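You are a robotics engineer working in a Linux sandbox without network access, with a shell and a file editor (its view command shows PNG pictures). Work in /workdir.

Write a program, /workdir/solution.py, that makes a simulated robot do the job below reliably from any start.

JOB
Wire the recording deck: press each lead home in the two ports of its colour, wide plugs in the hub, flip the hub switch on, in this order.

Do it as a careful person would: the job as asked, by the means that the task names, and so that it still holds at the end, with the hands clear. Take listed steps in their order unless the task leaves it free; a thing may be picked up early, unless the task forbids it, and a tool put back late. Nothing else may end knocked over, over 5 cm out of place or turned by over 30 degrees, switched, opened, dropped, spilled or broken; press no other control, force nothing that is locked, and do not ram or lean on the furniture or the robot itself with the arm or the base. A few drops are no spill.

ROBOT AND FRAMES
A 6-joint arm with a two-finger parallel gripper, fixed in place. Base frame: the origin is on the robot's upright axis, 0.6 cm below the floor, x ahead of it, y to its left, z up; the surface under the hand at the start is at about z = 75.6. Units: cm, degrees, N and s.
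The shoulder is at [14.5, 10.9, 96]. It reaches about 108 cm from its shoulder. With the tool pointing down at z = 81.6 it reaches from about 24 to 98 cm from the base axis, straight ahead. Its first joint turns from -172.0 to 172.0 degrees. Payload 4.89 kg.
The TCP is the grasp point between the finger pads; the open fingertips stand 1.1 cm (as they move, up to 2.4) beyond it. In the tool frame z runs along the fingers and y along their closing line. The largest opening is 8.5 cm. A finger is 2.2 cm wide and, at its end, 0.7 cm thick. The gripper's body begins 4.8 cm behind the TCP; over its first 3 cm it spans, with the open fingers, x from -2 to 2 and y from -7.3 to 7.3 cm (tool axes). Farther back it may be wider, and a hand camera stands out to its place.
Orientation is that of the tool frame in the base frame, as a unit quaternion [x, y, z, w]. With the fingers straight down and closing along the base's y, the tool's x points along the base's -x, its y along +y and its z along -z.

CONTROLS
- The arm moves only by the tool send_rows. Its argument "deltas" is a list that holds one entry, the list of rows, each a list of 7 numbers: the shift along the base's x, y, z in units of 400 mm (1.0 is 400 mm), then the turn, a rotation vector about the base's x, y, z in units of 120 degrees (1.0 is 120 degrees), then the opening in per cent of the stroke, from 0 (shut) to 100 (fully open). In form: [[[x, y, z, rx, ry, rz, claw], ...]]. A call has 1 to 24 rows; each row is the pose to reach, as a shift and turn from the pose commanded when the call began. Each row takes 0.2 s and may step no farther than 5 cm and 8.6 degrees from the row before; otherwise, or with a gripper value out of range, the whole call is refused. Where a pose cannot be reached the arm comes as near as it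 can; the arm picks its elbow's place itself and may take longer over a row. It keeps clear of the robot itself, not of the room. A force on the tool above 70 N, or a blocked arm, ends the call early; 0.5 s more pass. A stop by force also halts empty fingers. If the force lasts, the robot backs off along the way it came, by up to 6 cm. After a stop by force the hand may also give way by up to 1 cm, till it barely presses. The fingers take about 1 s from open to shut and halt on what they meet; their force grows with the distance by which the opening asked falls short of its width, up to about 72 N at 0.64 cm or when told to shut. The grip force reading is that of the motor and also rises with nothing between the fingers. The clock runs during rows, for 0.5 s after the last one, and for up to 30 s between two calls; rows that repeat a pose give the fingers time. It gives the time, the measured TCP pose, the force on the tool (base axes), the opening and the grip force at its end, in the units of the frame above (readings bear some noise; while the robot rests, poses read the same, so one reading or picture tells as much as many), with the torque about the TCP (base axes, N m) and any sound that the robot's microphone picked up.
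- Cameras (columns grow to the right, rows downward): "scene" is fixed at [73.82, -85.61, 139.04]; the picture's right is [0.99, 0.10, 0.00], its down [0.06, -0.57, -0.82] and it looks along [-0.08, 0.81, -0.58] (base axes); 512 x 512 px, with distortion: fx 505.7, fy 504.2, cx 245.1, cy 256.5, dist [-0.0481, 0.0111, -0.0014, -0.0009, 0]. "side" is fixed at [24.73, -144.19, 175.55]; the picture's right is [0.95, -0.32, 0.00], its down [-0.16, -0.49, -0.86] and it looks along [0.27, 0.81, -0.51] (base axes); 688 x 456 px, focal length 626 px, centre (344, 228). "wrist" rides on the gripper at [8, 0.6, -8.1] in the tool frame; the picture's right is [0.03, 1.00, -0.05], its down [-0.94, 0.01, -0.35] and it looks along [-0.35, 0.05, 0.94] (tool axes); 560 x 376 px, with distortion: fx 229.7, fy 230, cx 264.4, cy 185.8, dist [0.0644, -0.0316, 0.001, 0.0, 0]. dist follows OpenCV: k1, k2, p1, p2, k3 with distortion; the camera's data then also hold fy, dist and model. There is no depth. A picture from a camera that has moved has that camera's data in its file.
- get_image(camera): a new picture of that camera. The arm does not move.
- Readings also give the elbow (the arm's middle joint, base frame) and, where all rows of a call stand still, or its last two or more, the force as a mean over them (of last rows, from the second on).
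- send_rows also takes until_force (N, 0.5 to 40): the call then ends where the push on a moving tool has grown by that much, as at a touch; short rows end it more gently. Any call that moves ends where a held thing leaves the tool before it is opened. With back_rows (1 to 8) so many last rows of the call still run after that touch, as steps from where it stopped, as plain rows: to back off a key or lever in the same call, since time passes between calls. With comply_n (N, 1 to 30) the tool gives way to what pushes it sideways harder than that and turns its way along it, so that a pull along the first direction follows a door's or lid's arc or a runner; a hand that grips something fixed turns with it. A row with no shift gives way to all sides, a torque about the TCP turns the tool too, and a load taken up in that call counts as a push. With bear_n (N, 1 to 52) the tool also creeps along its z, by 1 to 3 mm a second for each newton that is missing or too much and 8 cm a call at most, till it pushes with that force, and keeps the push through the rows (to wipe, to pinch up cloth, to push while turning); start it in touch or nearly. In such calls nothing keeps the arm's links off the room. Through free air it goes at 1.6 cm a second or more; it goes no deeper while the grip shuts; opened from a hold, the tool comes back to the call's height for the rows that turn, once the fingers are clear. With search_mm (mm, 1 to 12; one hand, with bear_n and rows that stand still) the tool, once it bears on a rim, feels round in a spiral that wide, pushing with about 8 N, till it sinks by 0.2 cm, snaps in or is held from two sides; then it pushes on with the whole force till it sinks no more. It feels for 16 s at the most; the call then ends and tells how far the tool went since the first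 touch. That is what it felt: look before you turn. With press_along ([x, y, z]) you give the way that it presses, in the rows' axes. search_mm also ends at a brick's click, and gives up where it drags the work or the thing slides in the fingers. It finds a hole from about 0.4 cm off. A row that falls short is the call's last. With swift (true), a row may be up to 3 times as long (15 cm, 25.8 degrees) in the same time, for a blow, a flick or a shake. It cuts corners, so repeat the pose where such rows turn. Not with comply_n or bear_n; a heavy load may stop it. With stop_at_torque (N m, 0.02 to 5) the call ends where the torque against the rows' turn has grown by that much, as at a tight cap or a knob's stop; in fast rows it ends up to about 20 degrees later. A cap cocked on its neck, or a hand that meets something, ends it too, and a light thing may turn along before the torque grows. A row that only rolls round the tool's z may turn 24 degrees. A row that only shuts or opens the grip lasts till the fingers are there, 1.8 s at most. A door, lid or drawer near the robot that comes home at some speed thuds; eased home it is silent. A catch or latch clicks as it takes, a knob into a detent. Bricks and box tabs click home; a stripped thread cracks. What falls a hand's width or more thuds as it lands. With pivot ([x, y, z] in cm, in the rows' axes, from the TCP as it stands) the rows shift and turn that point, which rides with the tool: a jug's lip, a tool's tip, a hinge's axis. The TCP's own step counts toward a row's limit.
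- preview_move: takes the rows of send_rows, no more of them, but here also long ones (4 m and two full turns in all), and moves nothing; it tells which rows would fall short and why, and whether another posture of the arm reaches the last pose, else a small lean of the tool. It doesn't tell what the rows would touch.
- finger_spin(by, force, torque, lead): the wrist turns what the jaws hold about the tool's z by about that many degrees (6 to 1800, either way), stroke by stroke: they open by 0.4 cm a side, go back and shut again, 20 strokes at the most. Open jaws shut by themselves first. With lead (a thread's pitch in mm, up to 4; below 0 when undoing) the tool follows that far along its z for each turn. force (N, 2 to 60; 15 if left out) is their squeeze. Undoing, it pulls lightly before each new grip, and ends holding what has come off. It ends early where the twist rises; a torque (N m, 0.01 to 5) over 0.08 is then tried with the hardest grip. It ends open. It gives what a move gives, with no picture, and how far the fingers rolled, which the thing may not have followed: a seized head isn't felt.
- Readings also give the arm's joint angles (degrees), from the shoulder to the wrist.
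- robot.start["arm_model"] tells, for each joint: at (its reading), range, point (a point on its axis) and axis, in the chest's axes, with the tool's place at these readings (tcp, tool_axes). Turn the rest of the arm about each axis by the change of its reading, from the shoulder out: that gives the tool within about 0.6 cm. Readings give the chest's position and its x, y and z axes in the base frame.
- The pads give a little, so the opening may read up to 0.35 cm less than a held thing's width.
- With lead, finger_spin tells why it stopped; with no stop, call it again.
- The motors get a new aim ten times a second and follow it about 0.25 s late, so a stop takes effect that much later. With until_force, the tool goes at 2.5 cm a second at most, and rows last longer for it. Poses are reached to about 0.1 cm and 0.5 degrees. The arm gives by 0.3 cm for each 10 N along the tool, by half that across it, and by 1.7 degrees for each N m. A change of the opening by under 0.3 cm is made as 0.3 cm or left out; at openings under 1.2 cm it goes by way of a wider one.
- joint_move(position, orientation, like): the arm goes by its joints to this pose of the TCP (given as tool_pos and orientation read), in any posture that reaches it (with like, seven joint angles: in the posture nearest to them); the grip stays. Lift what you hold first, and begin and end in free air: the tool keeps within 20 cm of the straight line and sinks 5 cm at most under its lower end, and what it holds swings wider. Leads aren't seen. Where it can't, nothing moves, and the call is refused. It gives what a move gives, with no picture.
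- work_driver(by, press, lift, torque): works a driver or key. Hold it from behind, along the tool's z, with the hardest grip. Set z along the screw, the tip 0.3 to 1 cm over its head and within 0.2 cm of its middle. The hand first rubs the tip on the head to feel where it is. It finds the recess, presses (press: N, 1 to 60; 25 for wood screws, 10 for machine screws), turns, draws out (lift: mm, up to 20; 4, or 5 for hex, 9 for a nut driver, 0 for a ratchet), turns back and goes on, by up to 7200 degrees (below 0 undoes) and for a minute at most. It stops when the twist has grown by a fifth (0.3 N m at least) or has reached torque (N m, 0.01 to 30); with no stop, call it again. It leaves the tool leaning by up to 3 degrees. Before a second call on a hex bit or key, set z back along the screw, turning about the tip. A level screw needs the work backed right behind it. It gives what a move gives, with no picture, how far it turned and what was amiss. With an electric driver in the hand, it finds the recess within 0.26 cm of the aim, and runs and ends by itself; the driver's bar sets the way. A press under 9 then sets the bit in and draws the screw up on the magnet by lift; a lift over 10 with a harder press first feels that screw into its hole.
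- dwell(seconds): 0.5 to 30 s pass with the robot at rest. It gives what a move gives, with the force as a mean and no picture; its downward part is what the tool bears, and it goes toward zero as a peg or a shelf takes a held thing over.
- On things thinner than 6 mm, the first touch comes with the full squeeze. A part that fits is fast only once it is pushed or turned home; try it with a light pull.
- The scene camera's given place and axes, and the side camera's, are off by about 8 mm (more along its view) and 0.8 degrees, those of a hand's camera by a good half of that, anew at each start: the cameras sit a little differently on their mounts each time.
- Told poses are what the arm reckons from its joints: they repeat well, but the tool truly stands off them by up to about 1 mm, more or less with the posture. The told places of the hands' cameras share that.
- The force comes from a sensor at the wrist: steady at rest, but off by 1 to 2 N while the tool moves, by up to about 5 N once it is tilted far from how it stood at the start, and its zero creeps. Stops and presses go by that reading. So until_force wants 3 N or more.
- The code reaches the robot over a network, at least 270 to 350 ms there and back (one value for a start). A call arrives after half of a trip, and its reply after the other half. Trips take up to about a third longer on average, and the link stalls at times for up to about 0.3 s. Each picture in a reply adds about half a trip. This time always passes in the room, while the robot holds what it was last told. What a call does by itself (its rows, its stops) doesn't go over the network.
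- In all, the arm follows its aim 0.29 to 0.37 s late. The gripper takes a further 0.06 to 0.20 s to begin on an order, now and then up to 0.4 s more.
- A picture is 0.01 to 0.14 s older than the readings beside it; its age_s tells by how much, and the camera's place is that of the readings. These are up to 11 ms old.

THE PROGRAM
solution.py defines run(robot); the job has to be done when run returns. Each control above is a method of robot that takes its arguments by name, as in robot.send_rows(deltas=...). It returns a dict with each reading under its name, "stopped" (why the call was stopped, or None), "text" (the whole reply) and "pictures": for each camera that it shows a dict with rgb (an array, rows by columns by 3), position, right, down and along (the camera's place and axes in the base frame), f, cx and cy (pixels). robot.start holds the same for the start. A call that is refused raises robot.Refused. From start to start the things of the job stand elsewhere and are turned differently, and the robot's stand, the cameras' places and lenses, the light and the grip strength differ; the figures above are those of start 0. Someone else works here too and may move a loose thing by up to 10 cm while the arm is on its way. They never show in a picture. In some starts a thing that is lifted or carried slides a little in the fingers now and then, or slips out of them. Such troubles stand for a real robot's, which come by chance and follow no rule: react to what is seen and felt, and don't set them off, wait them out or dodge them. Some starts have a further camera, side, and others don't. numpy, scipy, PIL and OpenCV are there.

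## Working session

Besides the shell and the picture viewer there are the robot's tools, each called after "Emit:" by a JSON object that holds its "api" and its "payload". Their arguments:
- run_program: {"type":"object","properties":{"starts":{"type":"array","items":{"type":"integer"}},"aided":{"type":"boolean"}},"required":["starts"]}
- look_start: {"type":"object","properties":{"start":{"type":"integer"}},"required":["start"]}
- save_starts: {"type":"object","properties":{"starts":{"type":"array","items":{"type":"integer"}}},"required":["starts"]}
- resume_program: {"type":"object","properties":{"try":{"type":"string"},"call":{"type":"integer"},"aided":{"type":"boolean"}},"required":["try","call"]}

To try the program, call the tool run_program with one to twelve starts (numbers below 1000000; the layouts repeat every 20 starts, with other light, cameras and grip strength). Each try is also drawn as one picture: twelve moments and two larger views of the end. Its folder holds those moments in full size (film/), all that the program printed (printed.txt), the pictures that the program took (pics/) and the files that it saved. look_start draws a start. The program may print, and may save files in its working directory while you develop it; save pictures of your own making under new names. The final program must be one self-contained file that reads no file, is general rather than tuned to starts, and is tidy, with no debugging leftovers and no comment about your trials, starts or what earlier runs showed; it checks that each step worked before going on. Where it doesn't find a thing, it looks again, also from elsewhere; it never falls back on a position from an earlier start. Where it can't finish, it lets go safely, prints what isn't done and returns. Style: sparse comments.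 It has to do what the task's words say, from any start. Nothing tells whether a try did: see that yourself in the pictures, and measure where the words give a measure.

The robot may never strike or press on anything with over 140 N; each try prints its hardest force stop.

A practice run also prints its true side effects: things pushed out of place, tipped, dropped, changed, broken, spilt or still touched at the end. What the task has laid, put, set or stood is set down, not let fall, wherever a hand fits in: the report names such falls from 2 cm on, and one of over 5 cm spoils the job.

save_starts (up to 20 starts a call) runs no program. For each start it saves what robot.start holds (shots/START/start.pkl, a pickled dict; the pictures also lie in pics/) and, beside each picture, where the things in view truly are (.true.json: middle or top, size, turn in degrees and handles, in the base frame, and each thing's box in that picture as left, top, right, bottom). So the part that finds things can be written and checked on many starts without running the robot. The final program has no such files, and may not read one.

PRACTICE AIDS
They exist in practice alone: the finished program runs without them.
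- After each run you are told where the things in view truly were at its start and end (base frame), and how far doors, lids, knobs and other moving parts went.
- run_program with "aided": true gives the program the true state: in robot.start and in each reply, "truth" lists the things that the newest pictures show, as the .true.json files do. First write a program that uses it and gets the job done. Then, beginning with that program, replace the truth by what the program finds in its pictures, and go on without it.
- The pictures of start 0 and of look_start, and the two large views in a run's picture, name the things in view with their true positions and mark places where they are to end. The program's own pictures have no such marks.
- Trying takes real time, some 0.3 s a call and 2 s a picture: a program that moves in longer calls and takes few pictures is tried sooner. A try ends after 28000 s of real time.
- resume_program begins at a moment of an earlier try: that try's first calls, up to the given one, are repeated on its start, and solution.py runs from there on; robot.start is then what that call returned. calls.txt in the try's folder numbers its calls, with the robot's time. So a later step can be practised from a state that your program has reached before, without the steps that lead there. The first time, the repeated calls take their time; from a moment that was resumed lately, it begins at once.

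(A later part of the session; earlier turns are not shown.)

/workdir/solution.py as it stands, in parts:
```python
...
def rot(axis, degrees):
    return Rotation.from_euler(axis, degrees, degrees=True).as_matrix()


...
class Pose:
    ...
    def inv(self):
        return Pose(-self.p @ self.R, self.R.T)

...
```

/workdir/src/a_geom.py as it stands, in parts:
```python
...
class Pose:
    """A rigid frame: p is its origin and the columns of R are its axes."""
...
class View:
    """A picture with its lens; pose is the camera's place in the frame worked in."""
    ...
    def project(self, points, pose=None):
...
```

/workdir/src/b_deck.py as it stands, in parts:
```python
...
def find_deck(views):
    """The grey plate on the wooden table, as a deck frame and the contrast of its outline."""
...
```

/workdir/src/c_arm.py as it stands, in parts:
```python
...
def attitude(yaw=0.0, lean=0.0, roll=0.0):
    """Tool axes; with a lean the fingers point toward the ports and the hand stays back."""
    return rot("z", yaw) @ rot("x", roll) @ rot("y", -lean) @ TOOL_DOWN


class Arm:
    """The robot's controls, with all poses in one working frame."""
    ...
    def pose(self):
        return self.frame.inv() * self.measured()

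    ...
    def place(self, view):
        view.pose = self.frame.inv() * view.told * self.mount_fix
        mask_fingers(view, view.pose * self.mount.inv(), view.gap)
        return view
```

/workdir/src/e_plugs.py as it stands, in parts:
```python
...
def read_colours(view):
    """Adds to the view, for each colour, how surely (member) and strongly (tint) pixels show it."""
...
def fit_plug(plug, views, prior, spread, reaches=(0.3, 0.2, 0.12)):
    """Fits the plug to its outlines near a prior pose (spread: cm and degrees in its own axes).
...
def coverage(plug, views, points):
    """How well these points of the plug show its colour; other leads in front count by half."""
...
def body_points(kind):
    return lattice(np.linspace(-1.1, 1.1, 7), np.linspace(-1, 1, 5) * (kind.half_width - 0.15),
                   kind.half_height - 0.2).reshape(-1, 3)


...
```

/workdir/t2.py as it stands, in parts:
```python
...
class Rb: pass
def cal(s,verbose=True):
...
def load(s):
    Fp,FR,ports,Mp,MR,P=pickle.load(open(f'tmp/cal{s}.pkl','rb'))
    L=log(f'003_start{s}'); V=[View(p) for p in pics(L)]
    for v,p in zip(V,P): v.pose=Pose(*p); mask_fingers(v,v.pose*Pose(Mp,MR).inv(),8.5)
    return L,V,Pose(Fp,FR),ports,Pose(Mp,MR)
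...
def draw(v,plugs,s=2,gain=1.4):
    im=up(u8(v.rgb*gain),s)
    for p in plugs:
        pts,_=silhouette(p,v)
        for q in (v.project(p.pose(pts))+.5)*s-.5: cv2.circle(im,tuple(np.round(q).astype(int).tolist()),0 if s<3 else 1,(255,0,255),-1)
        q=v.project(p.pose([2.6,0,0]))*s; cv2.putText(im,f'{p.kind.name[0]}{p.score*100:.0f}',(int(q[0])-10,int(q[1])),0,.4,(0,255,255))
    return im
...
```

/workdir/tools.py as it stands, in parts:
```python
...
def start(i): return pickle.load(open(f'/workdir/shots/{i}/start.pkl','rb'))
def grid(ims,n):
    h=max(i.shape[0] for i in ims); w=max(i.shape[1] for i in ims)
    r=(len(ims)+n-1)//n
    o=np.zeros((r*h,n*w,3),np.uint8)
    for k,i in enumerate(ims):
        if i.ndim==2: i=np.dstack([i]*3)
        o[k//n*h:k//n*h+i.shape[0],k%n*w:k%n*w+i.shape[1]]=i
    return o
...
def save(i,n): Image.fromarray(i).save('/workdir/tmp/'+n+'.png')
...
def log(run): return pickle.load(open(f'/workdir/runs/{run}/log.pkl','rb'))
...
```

```bash
cd /workdir && cat src/dev.py src/x1.py; cat tools.py t2.py t4.py 2>/dev/null || (cat src/tools.py src/t2.py src/t4.py)
```

```text
import pickle as _pk
np.set_printoptions(precision=2, suppress=True, linewidth=200)
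_notes = open('notes.txt', 'w')
def note(*a):
    print(*a, file=_notes, flush=True)
class Logger:
    def __init__(s, robot):
        s._r = robot; s.start = robot.start; s.Refused = robot.Refused; s.log = [('start', {}, robot.start)]
    def __getattr__(s, name):
        def call(**kw):
            r = getattr(s._r, name)(**kw)
            s.log.append((name, kw, r))
            return r
        return call
    def dump(s):
        _pk.dump(s.log, open('log.pkl', 'wb'))
def extra(r):
    return [l for l in r['text'].split('\n') if not l.startswith(('chest', 'elbow', 'joint', 'time', 'tool_pos', 'orient', 'force', 'mean f', 'wrist_t', 'opening', 'gripper_f'))]
def run(robot):
    robot=Logger(robot)
    try: go(robot)
    finally: robot.dump()
def go(robot):
    a=Arm(robot)
    a.frame,c=find_deck([View(robot.start['pictures'][c]) for c in ('scene','wrist')])
    ports,views,n=survey(a)
    sh=Pose((0,ports[3:9,1].mean(),0)); a.frame=a.frame*sh; ports=sh.inv()(ports)
    note(a.frame.p,a.mount.p,ports[:,1],n)
    _pk.dump((a.frame.p,a.frame.R,a.mount_fix.p,a.mount_fix.R),open('cal.pkl','wb'))
    def truth(n):
        T={t['name']:t for t in robot.get_image(camera='wrist')['truth']}
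        if n not in T: T={t['name']:t for t in robot.get_image(camera='scene')['truth']}
        t=T[n]; P=a.frame.inv()*Pose(t['centre'],rot('z',t['yaw']+90))*Pose((2.1-t['size'][2]/2,0,0))
        note('  truth',P.p,round(P.yaw),t['tilt'],'in hand',(a.pose*G.inv()).inv()(P.p))
        return P
    G=Pose((-.1,0,-.2),attitude(0,10))*Pose((0,0,-2.4))
    def st(tag):
        r=a.reply; P=a.pose*G.inv()
        note(len(robot.log)-1,tag,P.p-port,Rotation.from_matrix(P.R).as_rotvec(degrees=True).round(1),(np.array(r.get('mean force',r['force']))@a.frame.R).round(1),(np.array(r['wrist_torque'])@a.frame.R),r['opening'],r['gripper_force'],[e[:45] for e in extra(r)])
    first=robot.start['tool_pos'][0]>58
    for name,k,tip in ((('narrow red plug',11,.8),) if first else (('wide yellow plug',7,1.0),('narrow yellow plug',10,.8),('round orange plug',1,1.5))):
        port=ports[k]
        a.move(Pose((-8,port[1]*.7,12),attitude(0,10)),gap=2.4)
        P=truth(name); P.p[2]=.45
        a.move((P*G).shifted(z=5),(P*G).shifted(z=1.5))
        a.move(P*G,step=.3,until_force=4); st('down')
        a.move(gap=0,rest=3); st('shut'); truth(name)
        a.move((P*G).shifted(x=-2,z=4),Pose(port+(-7,-3*first,2))*G,Pose(port+(-7,-3*first,0))*G,step=2); st('carried'); truth(name)
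        if first:
            a.move(Pose(port+(-7,2.5,0))*G,step=.2,until_force=3); st('wall'); robot.get_image(camera='side')
            a.move(Pose(port+(-7,-1,0))*G)
            trials=[(0,0,r) for r in (14,10,7,4)]
        else: trials=[(.3,0,0),(.2,0,0),(-.2,0,0),(0,.3,0),(0,-.3,0),(0,.2,0),(0,-.2,0),(.1,0,0),(0,.1,0),(0,-.1,0),(0,0,0)]
        for dy,dz,r in trials:
            at=lambda x:Pose(port+(x-1.3,dy,dz),rot('x',r))*G
            a.move(Pose((-tip-1.9,*(a.pose*G.inv()).p[1:]),(a.pose*G.inv()).R)*G,at(-tip-.5),step=.5)
            a.move(at(0.3),step=.15,until_force=5); st(f'try {dy} {dz} {r}')
        truth(name)
        for i in range(9):
            a.move((a.frame.inv()*a.aim).shifted(x=.15),rest=2); st('push')
            if (np.array(a.reply['force'])@a.frame.R)[0]<-42: break
        truth(name)
        a.move(at(0)); st('relax')
        a.move(gap=2.4,rest=3); st('open')
        a.move(at(-.5).shifted(z=6)); truth(name)
import pickle, numpy as np, cv2, json
from PIL import Image
def start(i): return pickle.load(open(f'/workdir/shots/{i}/start.pkl','rb'))
def grid(ims,n):
    h=max(i.shape[0] for i in ims); w=max(i.shape[1] for i in ims)
    r=(len(ims)+n-1)//n
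    o=np.zeros((r*h,n*w,3),np.uint8)
    for k,i in enumerate(ims):
        if i.ndim==2: i=np.dstack([i]*3)
        o[k//n*h:k//n*h+i.shape[0],k%n*w:k%n*w+i.shape[1]]=i
    return o
def up(i,s): return cv2.resize(i,None,fx=s,fy=s,interpolation=cv2.INTER_CUBIC)
def save(i,n): Image.fromarray(i).save('/workdir/tmp/'+n+'.png')
def K(p): return np.array([[p['f'],0,p['cx']],[0,p.get('fy',p['f']),p['cy']],[0,0,1.]])
def Rc(p): return np.array([p['right'],p['down'],p['along']],float)
def ray(p,uv):
    n=cv2.undistortPoints(np.array(uv,float).reshape(-1,1,2),K(p),np.array(p.get('dist',np.zeros(5)),float)).reshape(-1,2)
    return np.c_[n,np.ones(len(n))]@Rc(p)
def onz(p,uv,z):
    d=ray(p,uv); o=np.array(p['position']); return o+d*((z-o[2])/d[:,2:3])
def log(run): return pickle.load(open(f'/workdir/runs/{run}/log.pkl','rb'))
def pics(L,c='wrist'): return [r['pictures'][c] for n,k,r in L[1:] if c in r.get('pictures',{})]
def u8(x): return np.clip(np.nan_to_num(x),0,255).astype(np.uint8)
from tools import *
import time
np.set_printoptions(precision=2,suppress=True,linewidth=200)
exec(''.join(open(f'src/{n}.py').read() for n in 'a_geom b_deck c_arm d_ports e_plugs'.split()))
class Rb: pass
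def cal(s,verbose=True):
    L=log(f'003_start{s}'); rb=Rb(); rb.start=L[0][2]; a=Arm(rb)
    F,c=find_deck([View(rb.start['pictures'][c]) for c in ('scene','wrist')])
    V=[View(p) for p in pics(L)]
    for v in V:
        v.pose=F.inv()*v.told; mask_fingers(v,v.pose*a.told_mount.inv(),8.5)
    t=time.time()
    ports=find_labels(V[:3]); 
    if verbose: print(s,ports[:,1],ports[0],ports[-1],time.time()-t)
    fix=Pose()
    for it,n in enumerate((3,14,14,14,14)):
        for v in V: v.pose=F.inv()*v.told*fix; mask_fingers(v,v.pose*(a.told_mount*fix).inv(),8.5)
        if it==3:
            ports,sc=labels_on(V[3:14],Pose())
            if verbose: print('  ',sc)
        row,ports,fix,cnt,res,wob=adjust(V[:n],ports,fix); F=F*row
        if verbose and it>1: print('  ',F.p,round(F.yaw,2),F.R[2,1]*1000,fix.p,Rotation.from_matrix(fix.R).as_rotvec(degrees=True),cnt,round(res,3),round(time.time()-t,1))
    if verbose: print('  ',ports[:,1]-ports[3:9,1].mean(),ports[3:9,1].mean(),(a.told_mount*fix).p,np.abs(wob).max(0))
    for v in V: v.pose=F.inv()*v.told*fix
    tz=[F.inv()(r['tool_pos'])[2] for n,k,r in L if 'until_force' in k]; 
    if verbose: print('   touch',np.array(tz))
    return L,V,F,ports,a.told_mount*fix
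if __name__=='__main__':
    for s in (0,3,9,11,12): cal(s)

def load(s):
    Fp,FR,ports,Mp,MR,P=pickle.load(open(f'tmp/cal{s}.pkl','rb'))
    L=log(f'003_start{s}'); V=[View(p) for p in pics(L)]
    for v,p in zip(V,P): v.pose=Pose(*p); mask_fingers(v,v.pose*Pose(Mp,MR).inv(),8.5)
    return L,V,Pose(Fp,FR),ports,Pose(Mp,MR)
PAL={'red':(255,0,0),'orange':(255,128,0),'yellow':(255,255,0),'green':(0,255,0),'blue':(0,90,255),'white':(255,255,255)}
def seg(m): return u8(sum(m[c][...,None]*np.array(PAL[c]) for c in PAL))
def draw(v,plugs,s=2,gain=1.4):
    im=up(u8(v.rgb*gain),s)
    for p in plugs:
        pts,_=silhouette(p,v)
        for q in (v.project(p.pose(pts))+.5)*s-.5: cv2.circle(im,tuple(np.round(q).astype(int).tolist()),0 if s<3 else 1,(255,0,255),-1)
        q=v.project(p.pose([2.6,0,0]))*s; cv2.putText(im,f'{p.kind.name[0]}{p.score*100:.0f}',(int(q[0])-10,int(q[1])),0,.4,(0,255,255))
    return im
def compare(plugs,truth,F):
    out=[]
    for t in truth:
        if 'plug' not in t['name']: continue
        k,c,_=t['name'].split(); P=F.inv()*Pose(t['centre'],rot('z',t['yaw']+90))*Pose((2.1-t['size'][2]/2,0,0))
        m=[p for p in plugs if p.colour==c and p.kind.name==k]
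        if not m: out.append((t['name'],None,P,t['tilt'])); continue
        p=min(m,key=lambda p:np.linalg.norm(p.pose.p-P.p)); d=P.inv()*p.pose
        out.append((t['name'],np.r_[d.p,Rotation.from_matrix(d.R).as_rotvec(degrees=True),p.score],P,t['tilt']))
    return out
from t2 import *
ims=[];E=[]
for s in (0,3,9,11,12):
    L,V,F,ports,M=load(s)
    t=time.time(); print([label_colour(V[:14],p)[0] for p in ports],time.time()-t)
    t=time.time(); W=[read_colours(v) for v in V[14:17]]; t1=time.time()
    P=find_plugs(W,[Port(c,k,0) for c in LEADS for k in LEADS[c]]); print(s,len(P),t1-t,time.time()-t1,np.array([p.score for p in P]))
    for n,e,_,tl in compare(P,L[0][2]['truth'],F):
        if e is None or np.abs(e[:3]).max()>.13 or abs(e[5])>3: print('   ',n,e,tl)
        if e is not None: E.append(e)
    if s in (0,3,12): ims+=[draw(W[1],P,1.5),up(seg(top_maps(W)),1.2)]
E=np.array(E); print(E.mean(0),E.std(0))
save(grid(ims,2),'a')
```

View /workdir/start0/pics/000_scene.png

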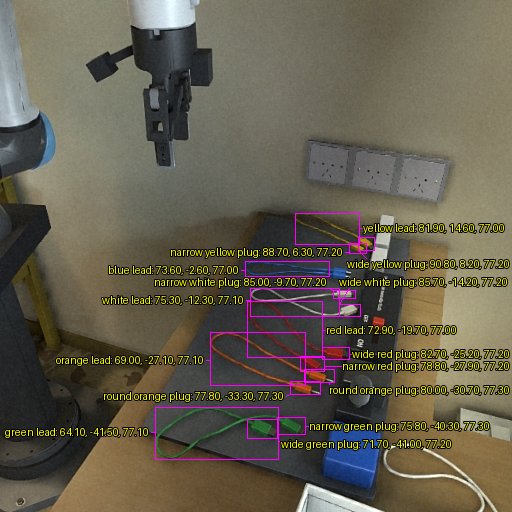

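```bash
cd /workdir && time python t4.py
```

```text
['b', 'o', 'w', 'w', 'o', 'b', 'r', 'y', 'g', 'g', 'y', 'r'] 1.6639752388000488
0 12 0.22524285316467285 1.7975268363952637 [0.86 0.88 0.89 0.88 0.85 0.86 0.63 0.79 0.7  0.66 0.69 0.78]
    wide red plug [ 0.04 -0.18  0.01 -0.6   0.72  0.26  0.86] 90
    narrow red plug [ 0.14 -0.15 -0.01  2.93  0.85  0.15  0.88] 90
    wide yellow plug [ 0.18 -0.15  0.04 -6.55 -0.77 -0.29  0.85] 90
    narrow yellow plug [ 0.17 -0.13  0.   -3.62  0.62  0.24  0.86] 90
    wide green plug [-0.01 -0.14 -0.02 -3.34  1.74 -1.41  0.63] 90
    narrow green plug [ 0.06 -0.21 -0.13 -8.14  0.18  0.12  0.79] 87
    round orange plug [ 0.01 -0.16 -0.01  2.49  0.19  0.01  0.88] 90
    round orange plug [ 0.08 -0.18 -0.03  1.48  0.33 -0.09  0.89] 90
['b', 'o', 'w', 'w', 'o', 'b', 'r', 'y', 'g', 'g', 'y', 'r'] 1.4540605545043945
3 12 0.12468099594116211 1.1942901611328125 [0.91 0.87 0.87 0.88 0.76 0.79 0.87 0.79 0.9  0.87 0.82 0.59]
    narrow red plug [ 0.13 -0.01  0.1  -3.18  1.1   0.57  0.87] 90
    wide yellow plug [ 0.05  0.03  0.21 -7.59 -0.56  1.11  0.76] 90
    narrow yellow plug [ 0.07  0.    0.17  0.87  0.39 -0.28  0.79] 90
    narrow green plug [ 0.14 -0.14  0.02  2.06  1.99 -1.45  0.79] 90
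    wide white plug [ 0.17  0.02  0.09 -1.94  3.86  0.74  0.82] 86
    round orange plug [ 0.13 -0.03  0.07  0.84  0.41 -0.18  0.88] 90
    round orange plug [0.17 0.09 0.04 0.61 0.14 0.45 0.87] 90
['b', 'o', 'w', 'w', 'o', 'b', 'r', 'y', 'g', 'g', 'y', 'r'] 1.8884315490722656
9 12 0.11184954643249512 1.1072566509246826 [0.87 0.83 0.89 0.87 0.85 0.87 0.71 0.79 0.83 0.9  0.78 0.79]
    narrow red plug [ 0.16 -0.02 -0.05 -2.48  0.9   0.56  0.83] 90
['b', 'o', 'w', 'w', 'o', 'b', 'r', 'y', 'g', 'g', 'y', 'r'] 1.511626958847046
11 12 0.11147046089172363 1.1245529651641846 [0.89 0.88 0.86 0.87 0.89 0.89 0.81 0.8  0.81 0.88 0.8  0.79]
    narrow yellow plug [ 0.16 -0.01  0.01 -1.62  1.01  0.29  0.89] 90
['b', 'o', 'w', 'w', 'o', 'b', 'r', 'y', 'g', 'g', 'y', 'r'] 1.533334732055664
12 12 0.13790369033813477 0.9527907371520996 [0.9  0.85 0.9  0.9  0.87 0.78 0.61 0.68 0.87 0.89 0.8  0.62]
    wide green plug [-3.5   0.78 -0.15 -3.19 -0.84 -6.45  0.61] 86
    narrow green plug [ 3.64 -0.99  0.07 -2.15  2.63 -0.67  0.68] 90
[ 0.09 -0.02  0.   -1.05  0.64 -0.05  0.82] [0.72 0.2  0.06 3.08 0.87 1.06 0.08]
real	0m17.539s
user	0m14.632s
sys	0m1.018s
```

View /workdir/tmp/a.png

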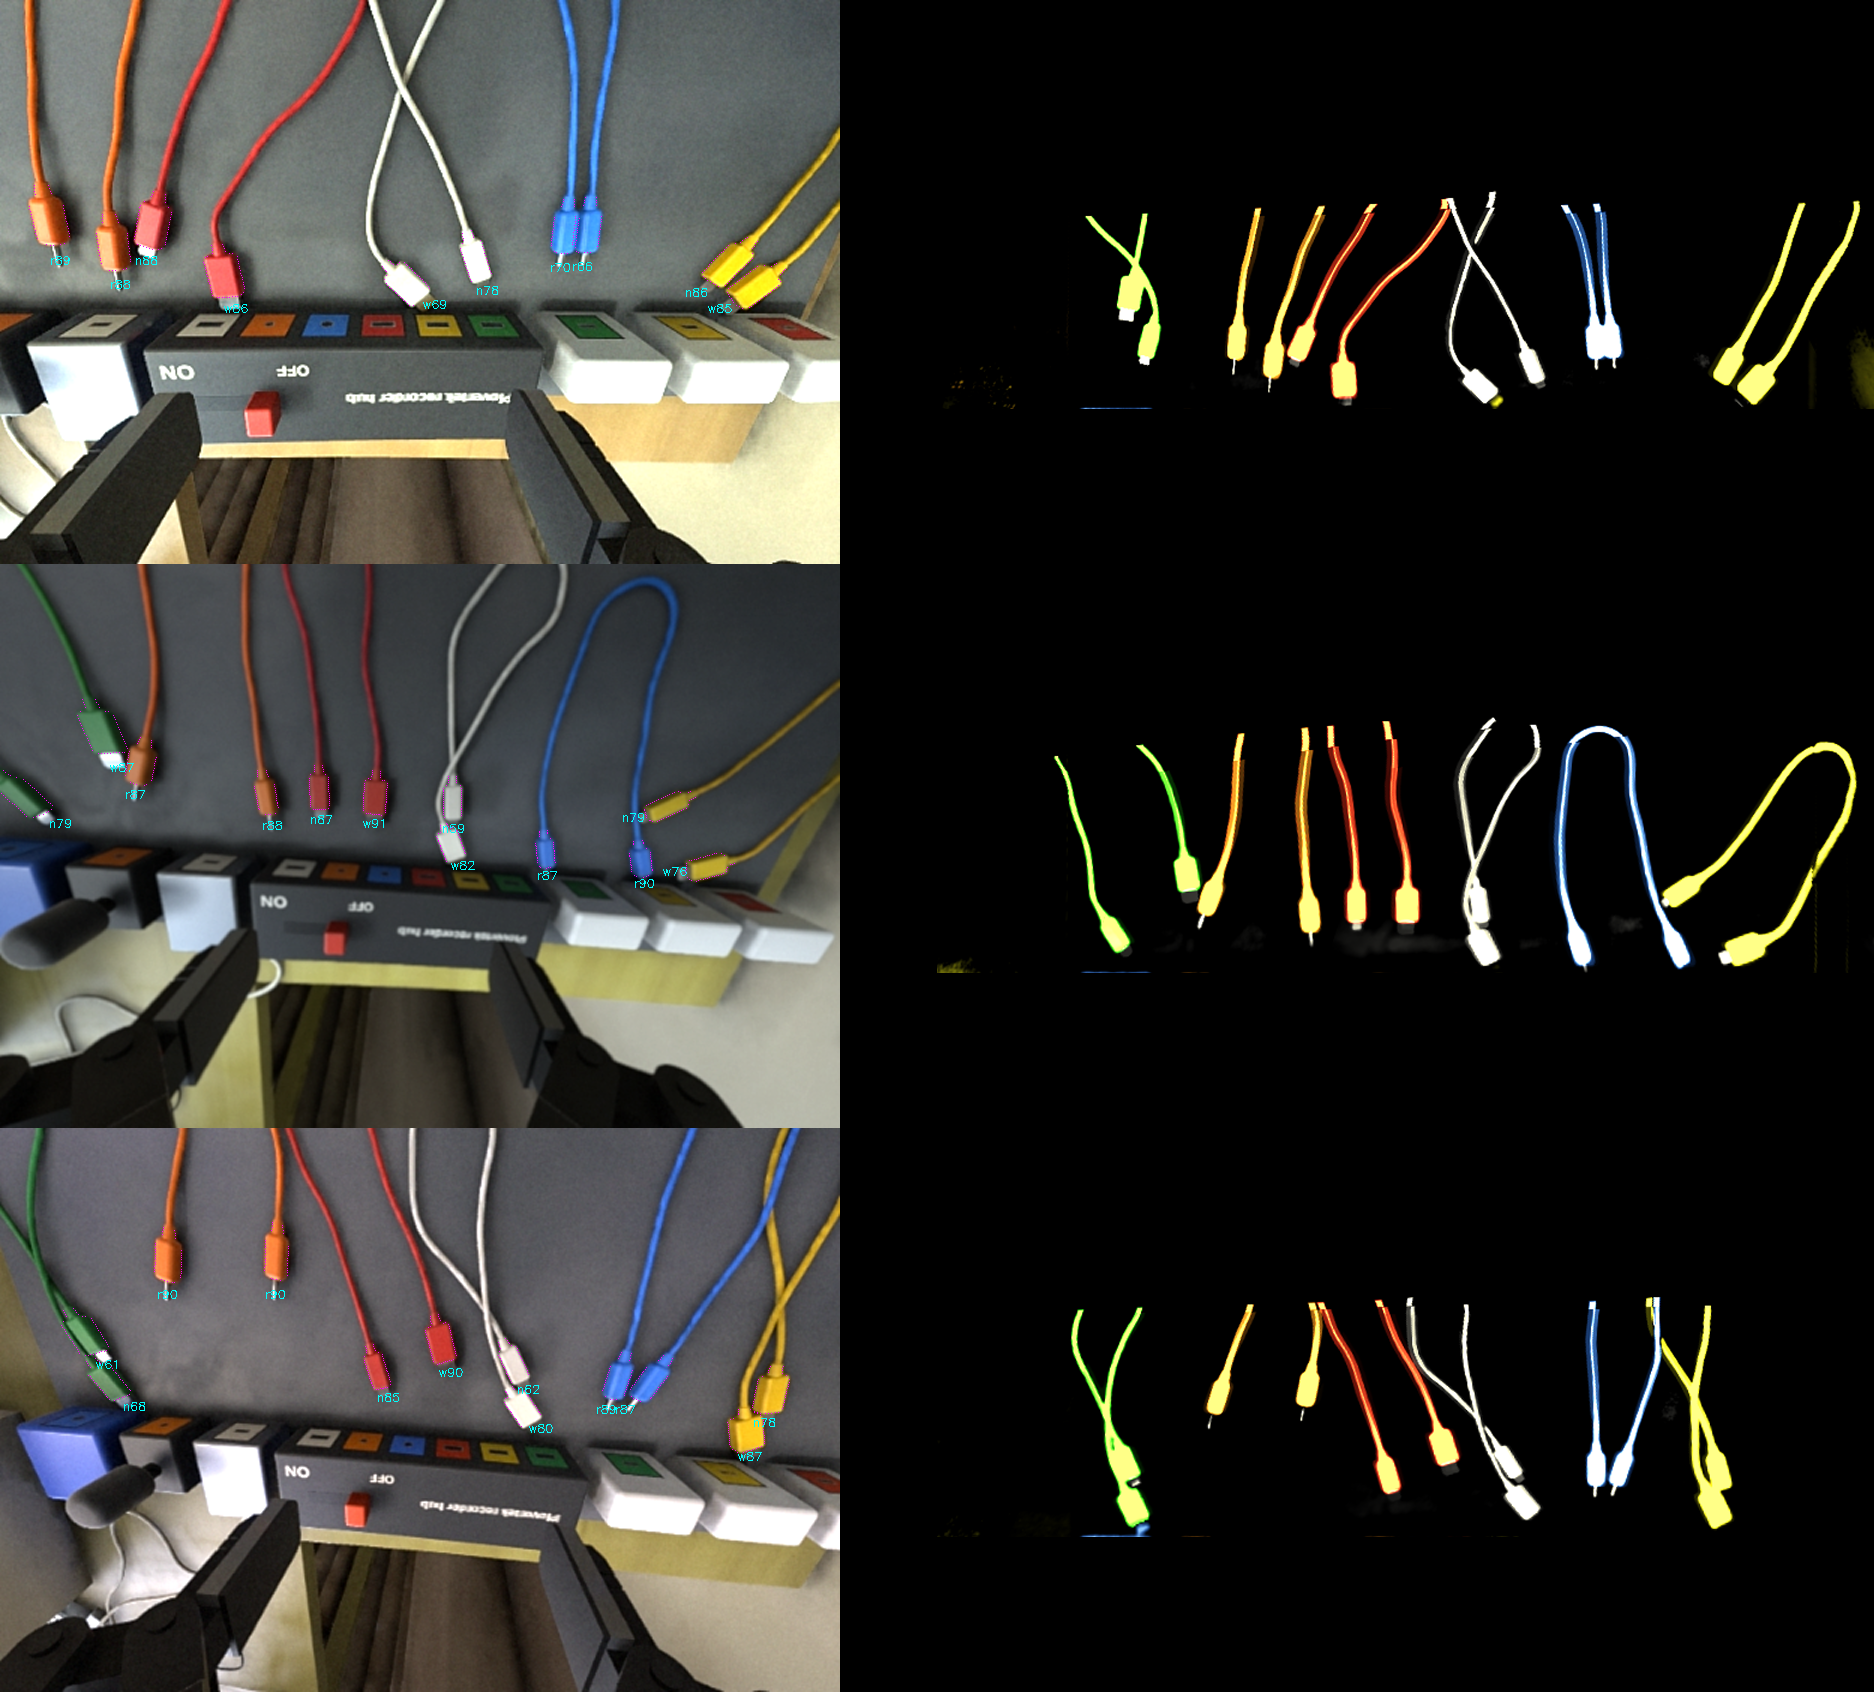

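```bash
cd /workdir && cut -c1-170 runs/004_start9/notes.txt | sed -n 1,34p; echo; cut -c1-190 runs/004_start0/notes.txt | sed -n 1,16p
```

```text
[85.06 -2.71 75.53] [ 7.37  0.27 -7.88] [-27.21 -20.5  -14.5   -8.5   -5.1   -1.7    1.7    5.1    8.5   14.5   20.99  27.49] [ 4  7 14 12 10 12 12 12 16 10 10  4]
  truth [-5.63 27.18  0.46] 0 90 in hand [ 1.76 23.58 -9.33]
30 down [-5.6  22.07 -1.92] [-0.3 -0.2 -0.6] [ 0.5 -0.6  0.1] [0.08 0.08 0.04] 2.34 0.1 []
31 shut [-5.6  22.07 -1.94] [-0.3 -0.  -0.6] [ 0.1 -0.6  0.2] [0.09 0.01 0.04] 1.68 57.2 []
  truth [-5.63 27.18  0.46] 0 90 in hand [-0.03  0.   -0.01]
33 carried [-6.93 -0.04  0.03] [-0.1 -0.1 -0. ] [ 0.2 -0.6  0. ] [0.09 0.03 0.03] 1.68 58.3 []
  truth [-6.99  5.05  2.47] 1 90 in hand [-0.06 -0.02  0.04]
36 try 0.3 0 0 [-2.17  0.26 -0.03] [-0.1 -0.  -0.2] [-0.6 -0.6 -0.6] [0.11 0.01 0.02] 1.68 57.7 ['stopped in row 7: the force on the tool chang']
38 try 0.2 0 0 [-2.2   0.19 -0.  ] [-0.1 -0.  -0.2] [-0.6 -0.7 -0.2] [ 0.11 -0.    0.03] 1.68 57.8 ['stopped in row 8: the force on the tool chang']
40 try -0.2 0 0 [-2.14 -0.11  0.01] [0.4 0.  0.5] [ 0.6  0.5 -0.1] [0.1  0.01 0.04] 1.68 58.0 ['stopped in row 7: the force on the tool chang']
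42 try 0 0.3 0 [-2.21 -0.1   0.35] [-0.1 -0.1 -0. ] [-0.7 -0.5 -0.4] [0.07 0.02 0.03] 1.68 57.7 ['stopped in row 8: the force on the tool chang']
44 try 0 -0.3 0 [-2.18 -0.01 -0.36] [-0.1  0.1 -0.2] [-0.5 -0.6 -0.4] [0.08 0.   0.01] 1.68 57.8 ['stopped in row 8: the force on the tool chang']
46 try 0 0.2 0 [-2.16 -0.    0.24] [-0.1  0.1 -0.2] [-0.9 -0.3 -0.4] [ 0.07  0.03 -0.  ] 1.68 57.7 ['stopped in row 8: the force on the tool chang']
48 try 0 -0.2 0 [-2.14  0.   -0.19] [-0.1 -0.  -0.2] [ 0.2 -0.9 -0.1] [0.13 0.06 0.03] 1.68 57.6 ['stopped in row 8: the force on the tool chang']
50 try 0.1 0 0 [-2.17  0.09  0.01] [0.4 0.1 0.4] [ 0.7 -0.7  0.1] [ 0.06  0.03 -0.  ] 1.68 57.8 ['stopped in row 7: the force on the tool chang']
52 try 0 0.1 0 [-1.88  0.02 -0.  ] [-0.1 -0.1 -0. ] [ 0.8 -0.6 -0.5] [0.11 0.01 0.01] 1.68 57.5 ['stopped in row 9: the force on the tool chang']
54 try 0 -0.1 0 [-2.16  0.02 -0.  ] [-0.1 -0.1 -0. ] [ 0.7 -0.8  0.2] [0.12 0.03 0.04] 1.68 58.0 ['stopped in row 7: the force on the tool chang']
56 try 0 0 0 [-2.16 -0.03  0.01] [-0.1 -0.1 -0. ] [ 0.9 -0.5  0.5] [0.06 0.   0.03] 1.68 57.3 ['stopped in row 7: the force on the tool chang']
  truth [-2.24  5.13  2.37] 0 92 in hand [-0.07  0.07 -0.04]
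58 push [-2.12 -0.    0.02] [-0.1 -0.  -0. ] [-1.3 -1.1  0.3] [ 0.04  0.06 -0.  ] 1.68 57.6 []
59 push [-1.99  0.01  0.  ] [-0.1  0.1 -0. ] [-3.7 -0.5  0.2] [0.1  0.14 0.03] 1.68 57.8 []
60 push [-1.88  0.01  0.01] [-0.1  0.1 -0. ] [-6.2 -0.9  2.1] [0.05 0.06 0.02] 1.68 57.9 []
61 push [-1.82  0.01  0.02] [-0.2  0.3 -0.2] [-9.1 -1.7  3. ] [ 0.05  0.15 -0.  ] 1.68 57.7 []
62 push [-1.81  0.02  0.02] [-0.3  0.4 -0.2] [-11.1  -2.    3.8] [ 0.05  0.17 -0.02] 1.68 57.8 []
63 push [-1.51  0.02  0.01] [-0.1  0.3 -0. ] [-11.4  -1.5   4.2] [ 0.05  0.12 -0.  ] 1.68 57.7 []
64 push [-1.5   0.02  0.01] [-0.3  0.4 -0.2] [-10.9  -1.8   4.2] [ 0.02  0.18 -0.  ] 1.68 58.0 []
65 push [-1.28  0.01  0.03] [-0.3  0.5 -0.2] [-13.   -1.5   4.1] [0.   0.23 0.02] 1.68 57.8 ['heard: snap']
66 push [-1.28  0.02  0.04] [-0.3  0.8 -0.1] [-14.9  -2.6   4.2] [-0.06  0.35  0.02] 1.68 57.9 []
  truth [-1.43  5.17  2.37] 1 92 in hand [-0.15  0.04 -0.07]
68 relax [-1.29  0.02  0.02] [-0.2  0.1 -0.2] [-0.1 -3.   2. ] [-0.02  0.07  0.02] 1.68 57.4 []
69 open [-1.31  0.06 -0.09] [ 0.2  0.3 -0.1] [ 0.  -0.8  0.5] [ 0.03  0.05 -0.  ] 2.34 0.1 []
  truth [-1.43  5.17  2.37] 0 92 in hand [ 0.41 -0.05 -6.  ]
  truth [-6.52 19.2   0.46] 54 90 in hand [ 1.06  4.37 -9.32]
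75 down [-6.51 -1.74 -1.65] [-0.1  0.3 53.6] [ 0.3 -0.2  0.4] [0.02 0.05 0.02] 2.34 0.1 ['stopped in row 7: the force on the tool chang']

[ 86.74 -17.97  76.77] [ 7.    0.6  -6.67] [-27.14 -20.47 -14.48  -8.49  -5.1   -1.7    1.71   5.1    8.49  14.49  20.99  27.5 ] [ 2  5  5 14 12  6  8 14 14  9 11  8]
  truth [ -5.47 -11.48   0.41] -22 90 in hand [  1.9  -30.65  -9.55]
30 down [ -5.51 -38.96  -1.27] [  0.1   0.  -21.8] [ 0.3 -0.   0.3] [-0.03  0.   -0.02] 2.44 0.2 ['stopped in row 5: the force on the tool chang']
31 shut [ -5.51 -38.96  -1.25] [  0.1   0.  -21.8] [-0.  -0.   0.7] [-0.02 -0.04 -0.02] 1.24 71.4 []
  truth [ -5.38 -11.46   0.41] -24 90 in hand [ 0.12  0.05 -0.74]
33 carried [-6.91 -2.92 -0.01] [-0.   0.1 -0.1] [-0.5 -0.7 -0.6] [ 0.07 -0.1   0.01] 1.24 72.0 []
  truth [-6.82 24.66  1.66] -3 90 in hand [ 0.08  0.09 -0.73]
35 wall [-6.93  0.53  0.03] [-0.   0.1 -0. ] [-0.6 -1.2 -0.4] [ 0.1  -0.1  -0.01] 1.24 71.2 ['stopped in row 20: the force on the tool chan']
39 try 0 0 14 [-2.18 -0.04 -0.07] [13.9 -0.  -0.1] [-1.2 -0.4 -0.8] [ 0.09 -0.09 -0.01] 1.24 71.6 ['stopped in row 6: the force on the tool chang']
41 try 0 0 10 [-2.15  0.01  0.  ] [10.1 -0.2 -0.1] [-1.2 -0.3 -1. ] [ 0.07 -0.04 -0.  ] 1.24 71.9 ['stopped in row 6: the force on the tool chang']
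43 try 0 0 7 [-2.16 -0.01 -0.01] [7.2 0.5 0. ] [-0.6 -0.2 -0.8] [ 0.06 -0.07 -0.  ] 1.24 71.6 ['stopped in row 6: the force on the tool chang']
45 try 0 0 4 [-2.16 -0.02  0.02] [ 4.  -0.2  0.1] [-0.5 -0.8 -0.5] [ 0.1  -0.08 -0.02] 1.24 71.1 ['stopped in row 6: the force on the tool chang']
  truth [-2.07 27.62  1.76] -3 90 in hand [ 0.09  0.09 -0.66]
47 push [-2.15  0.03  0.01] [ 4.  -0.1  0.1] [-3.2 -1.  -0. ] [ 0.06 -0.03 -0.  ] 1.24 71.5 []
48 push [-2.15  0.05 -0.01] [3.9 0.4 0.2] [-10.   -1.6   1.2] [0.1  0.11 0.02] 1.24 71.5 []
49 push [-2.14  0.06 -0.01] [4.  0.7 0.2] [-13.9  -1.1   1.7] [0.08 0.27 0.05] 1.24 72.2 []
```

Emit:
{"api": "save_starts", "payload": {"starts": [20,23,32]}}

```text
shots/20: start.pkl, pics/000_scene.true.json, pics/000_wrist.true.json, pics/000_side.true.json
shots/23: start.pkl, pics/000_scene.true.json, pics/000_wrist.true.json, pics/000_side.true.json
shots/32: start.pkl, pics/000_scene.true.json, pics/000_wrist.true.json, pics/000_side.true.json
```

```bash
cd /workdir && python - <<'E'
import json,numpy as np
for a,b in ((0,20),(3,23),(12,32)):
    T=[json.load(open(f'shots/{s}/pics/000_scene.true.json')) for s in (a,b)]
    T=[t if isinstance(t,list) else t.get('things',t) for t in T]
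    for x,y in zip(*T):
        if 'plug' in x['name'] and ('green' in x['name'] or 'yellow' in x['name']): print(a,x['name'],np.round(np.array(x['centre'])-y['centre'],1),x['yaw']-y['yaw'],x['size'],y['size'])
E
```

```text
0 wide yellow plug [0.1 0.1 0. ] -1.0 [1.7, 0.9, 4.4] [1.7, 0.9, 4.4]
0 narrow yellow plug [ 0.  -0.9  0. ] -6.0 [1.3, 0.9, 4.2] [1.3, 0.9, 4.2]
0 wide green plug [ 0.  -0.3  0. ] -4.0 [1.7, 0.9, 4.4] [1.7, 0.9, 4.4]
0 narrow green plug [0.  0.2 0. ] 7.0 [1.3, 0.9, 4.2] [1.3, 0.9, 4.2]
3 wide yellow plug [0. 0. 0.] 1.0 [1.7, 0.9, 4.4] [1.7, 0.9, 4.4]
3 narrow yellow plug [0.  0.1 0. ] -1.0 [1.3, 0.9, 4.2] [1.3, 0.9, 4.2]
3 wide green plug [1.3 2.3 0. ] 22.0 [1.7, 0.9, 4.4] [1.7, 0.9, 4.4]
3 narrow green plug [-0.1  0.   0. ] 5.0 [1.3, 0.9, 4.2] [1.3, 0.9, 4.2]
12 wide yellow plug [0. 0. 0.] 1.0 [1.7, 0.9, 4.4] [1.7, 0.9, 4.4]
12 narrow yellow plug [ 0.  -0.1  0. ] 0.0 [1.3, 0.9, 4.2] [1.3, 0.9, 4.2]
12 wide green plug [-0.1  0.3  0. ] 5.0 [1.7, 0.9, 4.4] [1.7, 0.9, 4.4]
12 narrow green plug [0.1 0.  0. ] 2.0 [1.3, 0.9, 4.2] [1.3, 0.9, 4.2]
```

```bash
cd /workdir && cat > t5.py <<'E'
from t2 import *
ims=[]
G=Pose((-.1,0,-.2),attitude(0,10))*Pose((0,0,-2.4))
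for s,idx,c,k,name in ((9,15,'yellow',WIDE,'wide yellow plug'),(9,21,'yellow',NARROW,'narrow yellow plug'),(9,27,'orange',JACK,'round orange plug'),(0,16,'red',NARROW,'narrow red plug')):
    L=log(f'004_start{s}'); Fp,FR,fp,fR=pickle.load(open(f'runs/004_start{s}/cal.pkl','rb'))
    rb=Rb(); rb.start=L[0][2]; a=Arm(rb); a.frame=Pose(Fp,FR); a.mount_fix=Pose(fp,fR)
    n=-1
    for nm,kw,r in L[1:]:
        if 'tool_pos' in r: a.reply=r
        if 'wrist' in r.get('pictures',{}):
            n+=1
            if n==idx: break
    v=View(r['pictures']['wrist']); v.gap=a.reply['opening']; a.place(v); read_colours(v)
    prior=a.pose*G.inv()
    T=[a.frame.inv()*Pose(t['centre'],rot('z',t['yaw']+90))*Pose((2.1-t['size'][2]/2,0,0)) for t in r['truth'] if t['name']==name]
    print(name,[prior.inv()(P.p) for P in T],prior.p)
    out=[]
    for dx in (-.8,-.4,0,.4):
        p=fit_plug(Plug(c,k,prior*Pose((dx,0,0)),0),[v],prior,(.3,.05,.15,1,6,2)); d=prior.inv()*p.pose
        print('   ',dx,d.p,Rotation.from_matrix(d.R).as_rotvec(degrees=True),p.score,coverage(p,[v],body_points(k))); out.append(p)
    p=max(out,key=lambda p:p.score)
    q=(v.project(p.pose.p)*4).astype(int); v.rgb[v.clear==0]*=(1,1,1.5)
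    ims.append(draw(v,[p],4)[q[1]-220:q[1]+180,q[0]-170:q[0]+170])
save(grid(ims,4),'a')
E
python t5.py; python - <<'E'
import pickle
s=pickle.load(open('/workdir/shots/0/start.pkl','rb')); print(s['arm_model'])
E
```

```text
wide yellow plug [array([-0.06, -0.02,  0.04])] [-6.93  5.06  2.43]
    -0.8 [-0.06  0.01 -0.01] [ 0.01 -0.4  -0.43] 0.7688267222822028 0.9724219
    -0.4 [-0.06  0.01 -0.01] [-0.02 -0.25 -0.42] 0.769529694016053 0.9727049
    0 [-0.06  0.01 -0.01] [ 0.01 -0.32 -0.45] 0.7709948490630072 0.97251755
    0.4 [-0.06  0.01 -0.01] [ 0.02 -0.45 -0.44] 0.7702889969840292 0.97232205
narrow yellow plug [array([-0.05, -0.01, -0.35])] [-6.99 21.05  2.41]
    -0.8 [-0.24  0.   -0.12] [ 0.01  2.09 -0.12] 0.6975834733887152 0.97549987
    -0.4 [-0.25  0.   -0.11] [ 0.01  1.96 -0.02] 0.6962010491686784 0.9752471
    0 [-0.25  0.01 -0.11] [ 0.02  1.94 -0.02] 0.689527171600781 0.97449535
    0.4 [-0.27 -0.   -0.09] [ 0.03  2.3  -0.09] 0.6942699675401612 0.9760846
round orange plug [array([ 0.51, 11.51, -1.87]), array([-0.07, -0.02,  0.1 ])] [ -6.94 -20.45   2.48]
    -0.8 [-0.01  0.   -0.01] [ 0.02  0.04 -0.12] 0.5320543941837513 0.9610674
    -0.4 [-0.01  0.   -0.01] [ 0.02 -0.04 -0.24] 0.5413982067392239 0.96031517
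    0 [-0.01  0.   -0.01] [ 0.02 -0.02 -0.21] 0.5413906947993609 0.96076816
    0.4 [-0.02  0.   -0.  ] [ 0.02  0.11 -0.23] 0.5418184986948519 0.9613228
narrow red plug [array([ 0.09,  0.09, -0.66])] [-2.16 27.48  2.42]
    -0.8 [-0.32  0.01 -0.16] [ 0.01  4.69 -0.89] 0.3808791402042764 0.6550364
    -0.4 [-0.32  0.01 -0.16] [ 0.03  4.26 -0.91] 0.37564414482382136 0.658002
    0 [-0.29  0.02 -0.18] [ 0.03  3.48 -1.09] 0.37757159231498366 0.66451234
    0.4 [-0.27  0.01 -0.09] [-0.02 -3.07 -0.68] 0.25258457457155586 0.67053777
{'at': [-38.16, 8.97, 0.0, 82.87, 91.81, 90.16, -38.08], 'range': [[-170.0, 170.0], [-95.0, 112.0], [0.0, 0.0], [2.0, 164.0], [-66.0, 273.0], [-170.0, 170.0], [-175.0, 175.0]], 'point': [[6.0, 0.0, 0.0], [14.53, 10.85, 0.0], [14.53, 10.85, 0.0], [11.64, -3.54, 41.98], [42.45, -27.75, 40.72], [50.3, -17.77, 40.72], [58.14, -23.97, 30.72]], 'axis': [[0.0, 0.0, 1.0], [0.6179, 0.7862, 0.0], [0.0, 0.0, 0.0], [0.6179, 0.7862, 0.0], [-0.6179, -0.7862, 0.0], [-0.7862, 0.6179, 0.0004], [-0.002, -0.0019, -1.0]], 'slides': [False, False, False, False, False, False, False], 'tcp': [58.11, -23.99, 16.52], 'tool_axes': [[-1.0, 0.0014, 0.002], [0.0014, 1.0, -0.0019], [-0.002, -0.0019, -1.0]]}
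```

View /workdir/tmp/a.png

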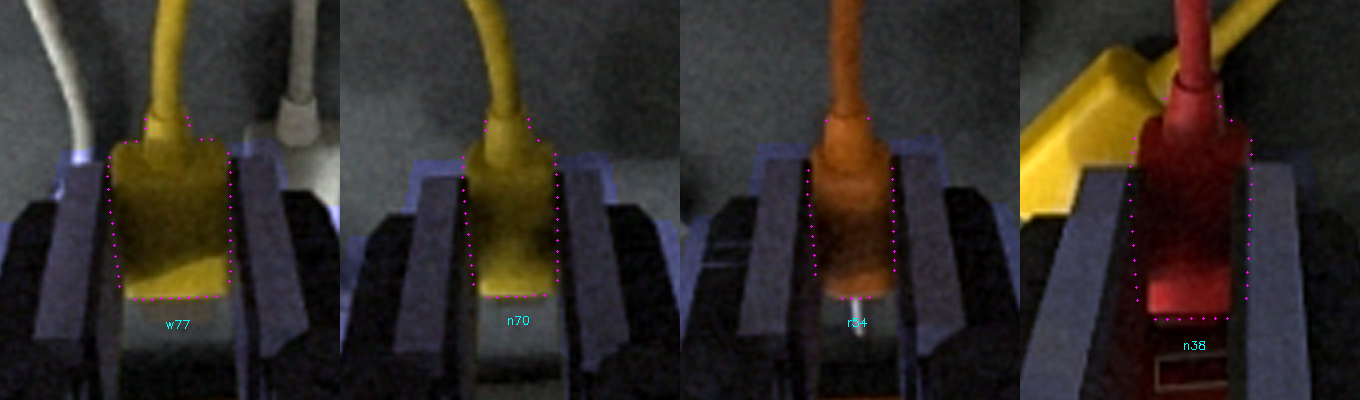

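```bash
cd /workdir && cat > t6.py <<'E'
from t2 import *
out={}
for s in range(20):
    S=start(s); F,c=find_deck([View(S['pictures'][c]) for c in ('scene','wrist')])
    T=json.load(open(f'shots/{s}/pics/000_scene.true.json')); T=T if isinstance(T,list) else T['things']
    P={t['name']+str(i):F.inv()*Pose(t['centre'],rot('z',t['yaw']+90)) for i,t in enumerate(T) if 'plug' in t['name']}
    print(s,round(F.yaw),' '.join(f"{n[0]}{n.split()[1][0].upper()}({p.p[0]:.0f},{p.p[1]:.0f},{p.yaw:.0f})" for n,p in sorted(P.items(),key=lambda x:x[1].p[1])))
E
python t6.py
```

```text
0 -13 wG(-9,-25,-9) nG(-6,-24,-14) rO(-5,-17,-5) rO(-4,-14,-7) nR(-5,-11,-22) wR(-2,-8,4) wW(-2,4,46) nW(-3,8,23) nY(-3,24,-30) wY(-2,27,-42)
1 -6 nG(-11,-28,-41) wG(-4,-24,-25) rO(-9,-18,-3) rO(-6,-11,6) nR(-7,-7,-1) wR(-7,-2,-1) nW(-4,1,-27) wW(-4,7,-15) nY(-5,27,-22) wY(-5,30,-10)
2 -9 nG(-6,-29,-1) wG(-7,-21,33) rO(-14,-19,38) rO(-6,-14,-9) nR(-7,-1,55) wR(-7,2,43) nW(-9,3,0) wW(-9,5,-11) nY(-7,24,5) wY(-7,28,20)
3 46 nG(-3,-27,33) wG(-8,-21,8) rO(-6,-19,-21) rO(-5,-10,5) nR(-6,-7,0) wR(-5,-2,-1) nW(-6,4,8) wW(-2,4,26) nY(-6,21,-56) wY(-2,26,-68)
4 15 nG(-13,-27,-49) wG(-9,-23,-44) rO(-6,-17,0) rO(-9,-15,-10) nR(-4,-9,-17) wR(-6,4,31) nW(-5,6,3) wW(-7,10,-2) nY(-6,23,2) wY(-4,26,-4)
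5 -2 nG(-2,-26,15) wG(-8,-21,15) rO(-10,-16,-42) rO(-8,-12,-27) nR(-4,-3,18) wR(-5,1,14) nW(-5,5,-14) wW(-2,5,-48) nY(-5,25,1) wY(-4,27,-7)
6 11 nG(-9,-28,-33) wG(-7,-24,-17) rO(-4,-20,-19) rO(-7,-13,-13) nR(-5,-4,43) wR(-2,-2,52) nW(-3,5,-17) wW(-5,9,-49) wY(-3,27,29) nY(-5,27,38)
7 2 nG(-13,-28,42) wG(-12,-22,-2) rO(-12,-16,-50) rO(-10,-9,-12) nR(-8,-4,3) wR(-5,-2,-19) nW(-7,4,-1) wW(-6,7,15) nY(-6,22,-38) wY(-6,27,-59)
8 -10 nG(-2,-29,10) wG(-11,-20,45) rO(-5,-17,1) rO(-6,-15,-8) nR(-6,-9,-35) wR(-2,-4,-36) nW(-6,3,-7) wW(-3,4,-35) wY(-2,25,46) nY(-6,26,66)
9 -10 wG(-12,-24,-8) nG(-8,-23,39) rO(-8,-17,20) rO(-8,-7,22) nR(-4,-4,4) wR(-4,-1,21) nW(-6,4,-16) wW(-7,9,-0) nY(-4,22,-3) wY(-7,29,-0)
10 7 nG(-5,-25,15) wG(-11,-24,42) rO(-11,-20,-54) rO(-7,-13,-4) nR(-6,-10,19) wR(-7,-3,3) wW(-4,2,25) nW(-6,3,14) wY(-4,26,11) nY(-6,30,9)
11 15 nG(-7,-25,53) wG(-7,-20,34) rO(-10,-16,29) rO(-11,-10,40) nR(-5,-5,-28) wR(-6,0,-23) nW(-5,3,0) wW(-6,5,4) nY(-2,22,-27) wY(-2,28,-38)
12 49 nG(-5,-28,25) wG(-2,-27,26) rO(-11,-20,-18) rO(-11,-13,-10) nR(-5,-6,17) wR(-7,-1,18) nW(-6,4,34) wW(-2,5,41) wY(-2,21,27) nY(-5,22,14)
13 5 nG(-13,-29,-45) rO(-3,-17,35) wG(-7,-17,-23) rO(-6,-13,4) nR(-6,-10,3) wR(-4,-4,-8) nW(-6,5,24) wW(-4,8,2) nY(-6,23,2) wY(-6,25,-7)
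14 6 nG(-7,-26,-1) wG(-7,-22,-1) rO(-9,-19,-11) rO(-13,-12,19) wR(-3,-7,-51) nR(-7,-6,-4) nW(-5,4,-15) wW(-3,9,26) nY(-7,24,-1) wY(-5,26,-20)
15 6 nG(-9,-25,1) wG(-10,-22,40) rO(-7,-14,16) rO(-7,-8,18) nR(-4,-2,-26) wR(-3,1,-6) wW(-3,7,3) nW(-5,10,22) nY(-3,22,26) wY(-6,28,7)
16 48 nG(-5,-29,50) wG(-6,-24,19) rO(-7,-20,12) rO(-5,-14,19) nR(-4,-4,-46) wR(-3,2,-53) nW(-7,2,-0) wW(-6,7,-0) nY(-5,18,5) wY(-3,23,18)
17 12 nG(-5,-30,-4) wG(-3,-22,-1) rO(-7,-20,20) rO(-8,-14,29) nR(-3,-6,29) wR(-5,-3,10) nW(-3,-0,-12) wW(-3,8,-5) nY(-5,22,-2) wY(-3,24,-30)
18 -10 nG(-9,-26,6) wG(-13,-21,-28) rO(-4,-19,-14) rO(-10,-13,-24) nR(-3,-7,7) wR(-3,-2,-19) nW(-5,7,16) wW(-7,10,-23) nY(-7,24,1) wY(-8,27,-5)
19 2 nG(-7,-28,-20) wG(-10,-21,-43) rO(-5,-16,15) rO(-7,-12,0) nR(-9,-10,17) wR(-8,-2,2) nW(-8,1,10) wW(-6,6,-2) nY(-5,26,-5) wY(-5,29,-40)
```

```bash
cd /workdir && df -h . | tail -1 && ls runs/004_start9 runs/004_start9/pics | head -20 && cat runs/004_start9/pics/$(ls runs/004_start9/pics | grep -v true | grep json | sed -n 5p) && python - <<'E'
import pickle
L=pickle.load(open('/workdir/runs/004_start9/log.pkl','rb'))
print(L[36][2]['text']); print({k:v for k,v in L[65][2].items() if k not in('truth','text')})
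print([k for k in L[2][2]],L[2][0])
E
```

```text
/dev/vda        252G  1.7G   80G   3% /
runs/004_start9:
cal.pkl
calls.txt
film
film.png
log.pkl
notes.txt
pics
printed.txt
solution.py

runs/004_start9/pics:
000_scene.json
000_scene.png
000_side.json
000_side.png
000_wrist.json
000_wrist.png
002_wrist.json
002_wrist.png
{"position": [60.27, -0.52, 98.21], "right": [0.1921, 0.9803, 0.0458], "down": [0.6432, -0.161, 0.7487], "along": [0.7413, -0.1143, -0.6614], "f": 208.7, "cx": 276.7, "cy": 195.3, "fy": 208.2, "dist": [0.0635, -0.0191, -0.0011, 0.0011, 0], "model": "radial", "age_s": 0.037}time: 68.6
tool_pos: [83.29, 3.02, 80.06]
orientation: [0.084, 0.993, -0.008, 0.087]
force: [-0.7, -0.5, -0.6]
wrist_torque: [0.11, -0.01, 0.02]
opening: 1.68
gripper_force: 57.7
joint angles: [-7.6, 46.1, 0.0, 80.4, 136.5, 90.5, 1.9]
elbow: [36.39, -3.4, 125.51]
joints allow a turn about the tool's z of: [170.0, -170.0]
chest position: [0.01, 0.0, 96.0]
chest axes: [[1.0, 0.0, 0.0], [0.0, 1.0, 0.0], [0.0, 0.0, 1.0]]
stopped in row 7: the force on the tool changed by as much as was asked; the commanded pose now lies on the row's line, as far along as the tool got
{'stopped': None, 'time': 124.3, 'tool_pos': [84.15, 2.63, 80.13], 'orientation': [0.084, 0.993, -0.009, 0.082], 'force': [-12.3, 0.5, 3.9], 'mean force': [-13.06, 0.65, 4.1], 'wrist_torque': [0.04, 0.23, 0.02], 'opening': 1.68, 'gripper_force': 57.8, 'joint angles': [-7.8, 47.2, 0.0, 77.9, 134.6, 90.4, 1.8], 'elbow': [37.0, -3.5, 124.89], "joints allow a turn about the tool's z of": [170.0, -170.0], 'chest position': [-0.02, 0.0, 96.0], 'chest axes': [[1.0, 0.0, 0.0004], [0.0, 1.0, 0.0], [-0.0004, 0.0, 1.0]], 'heard': 'snap', 'pictures': {}}
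['stopped', 'text', 'taken', 'truth', 'pictures'] get_image
```

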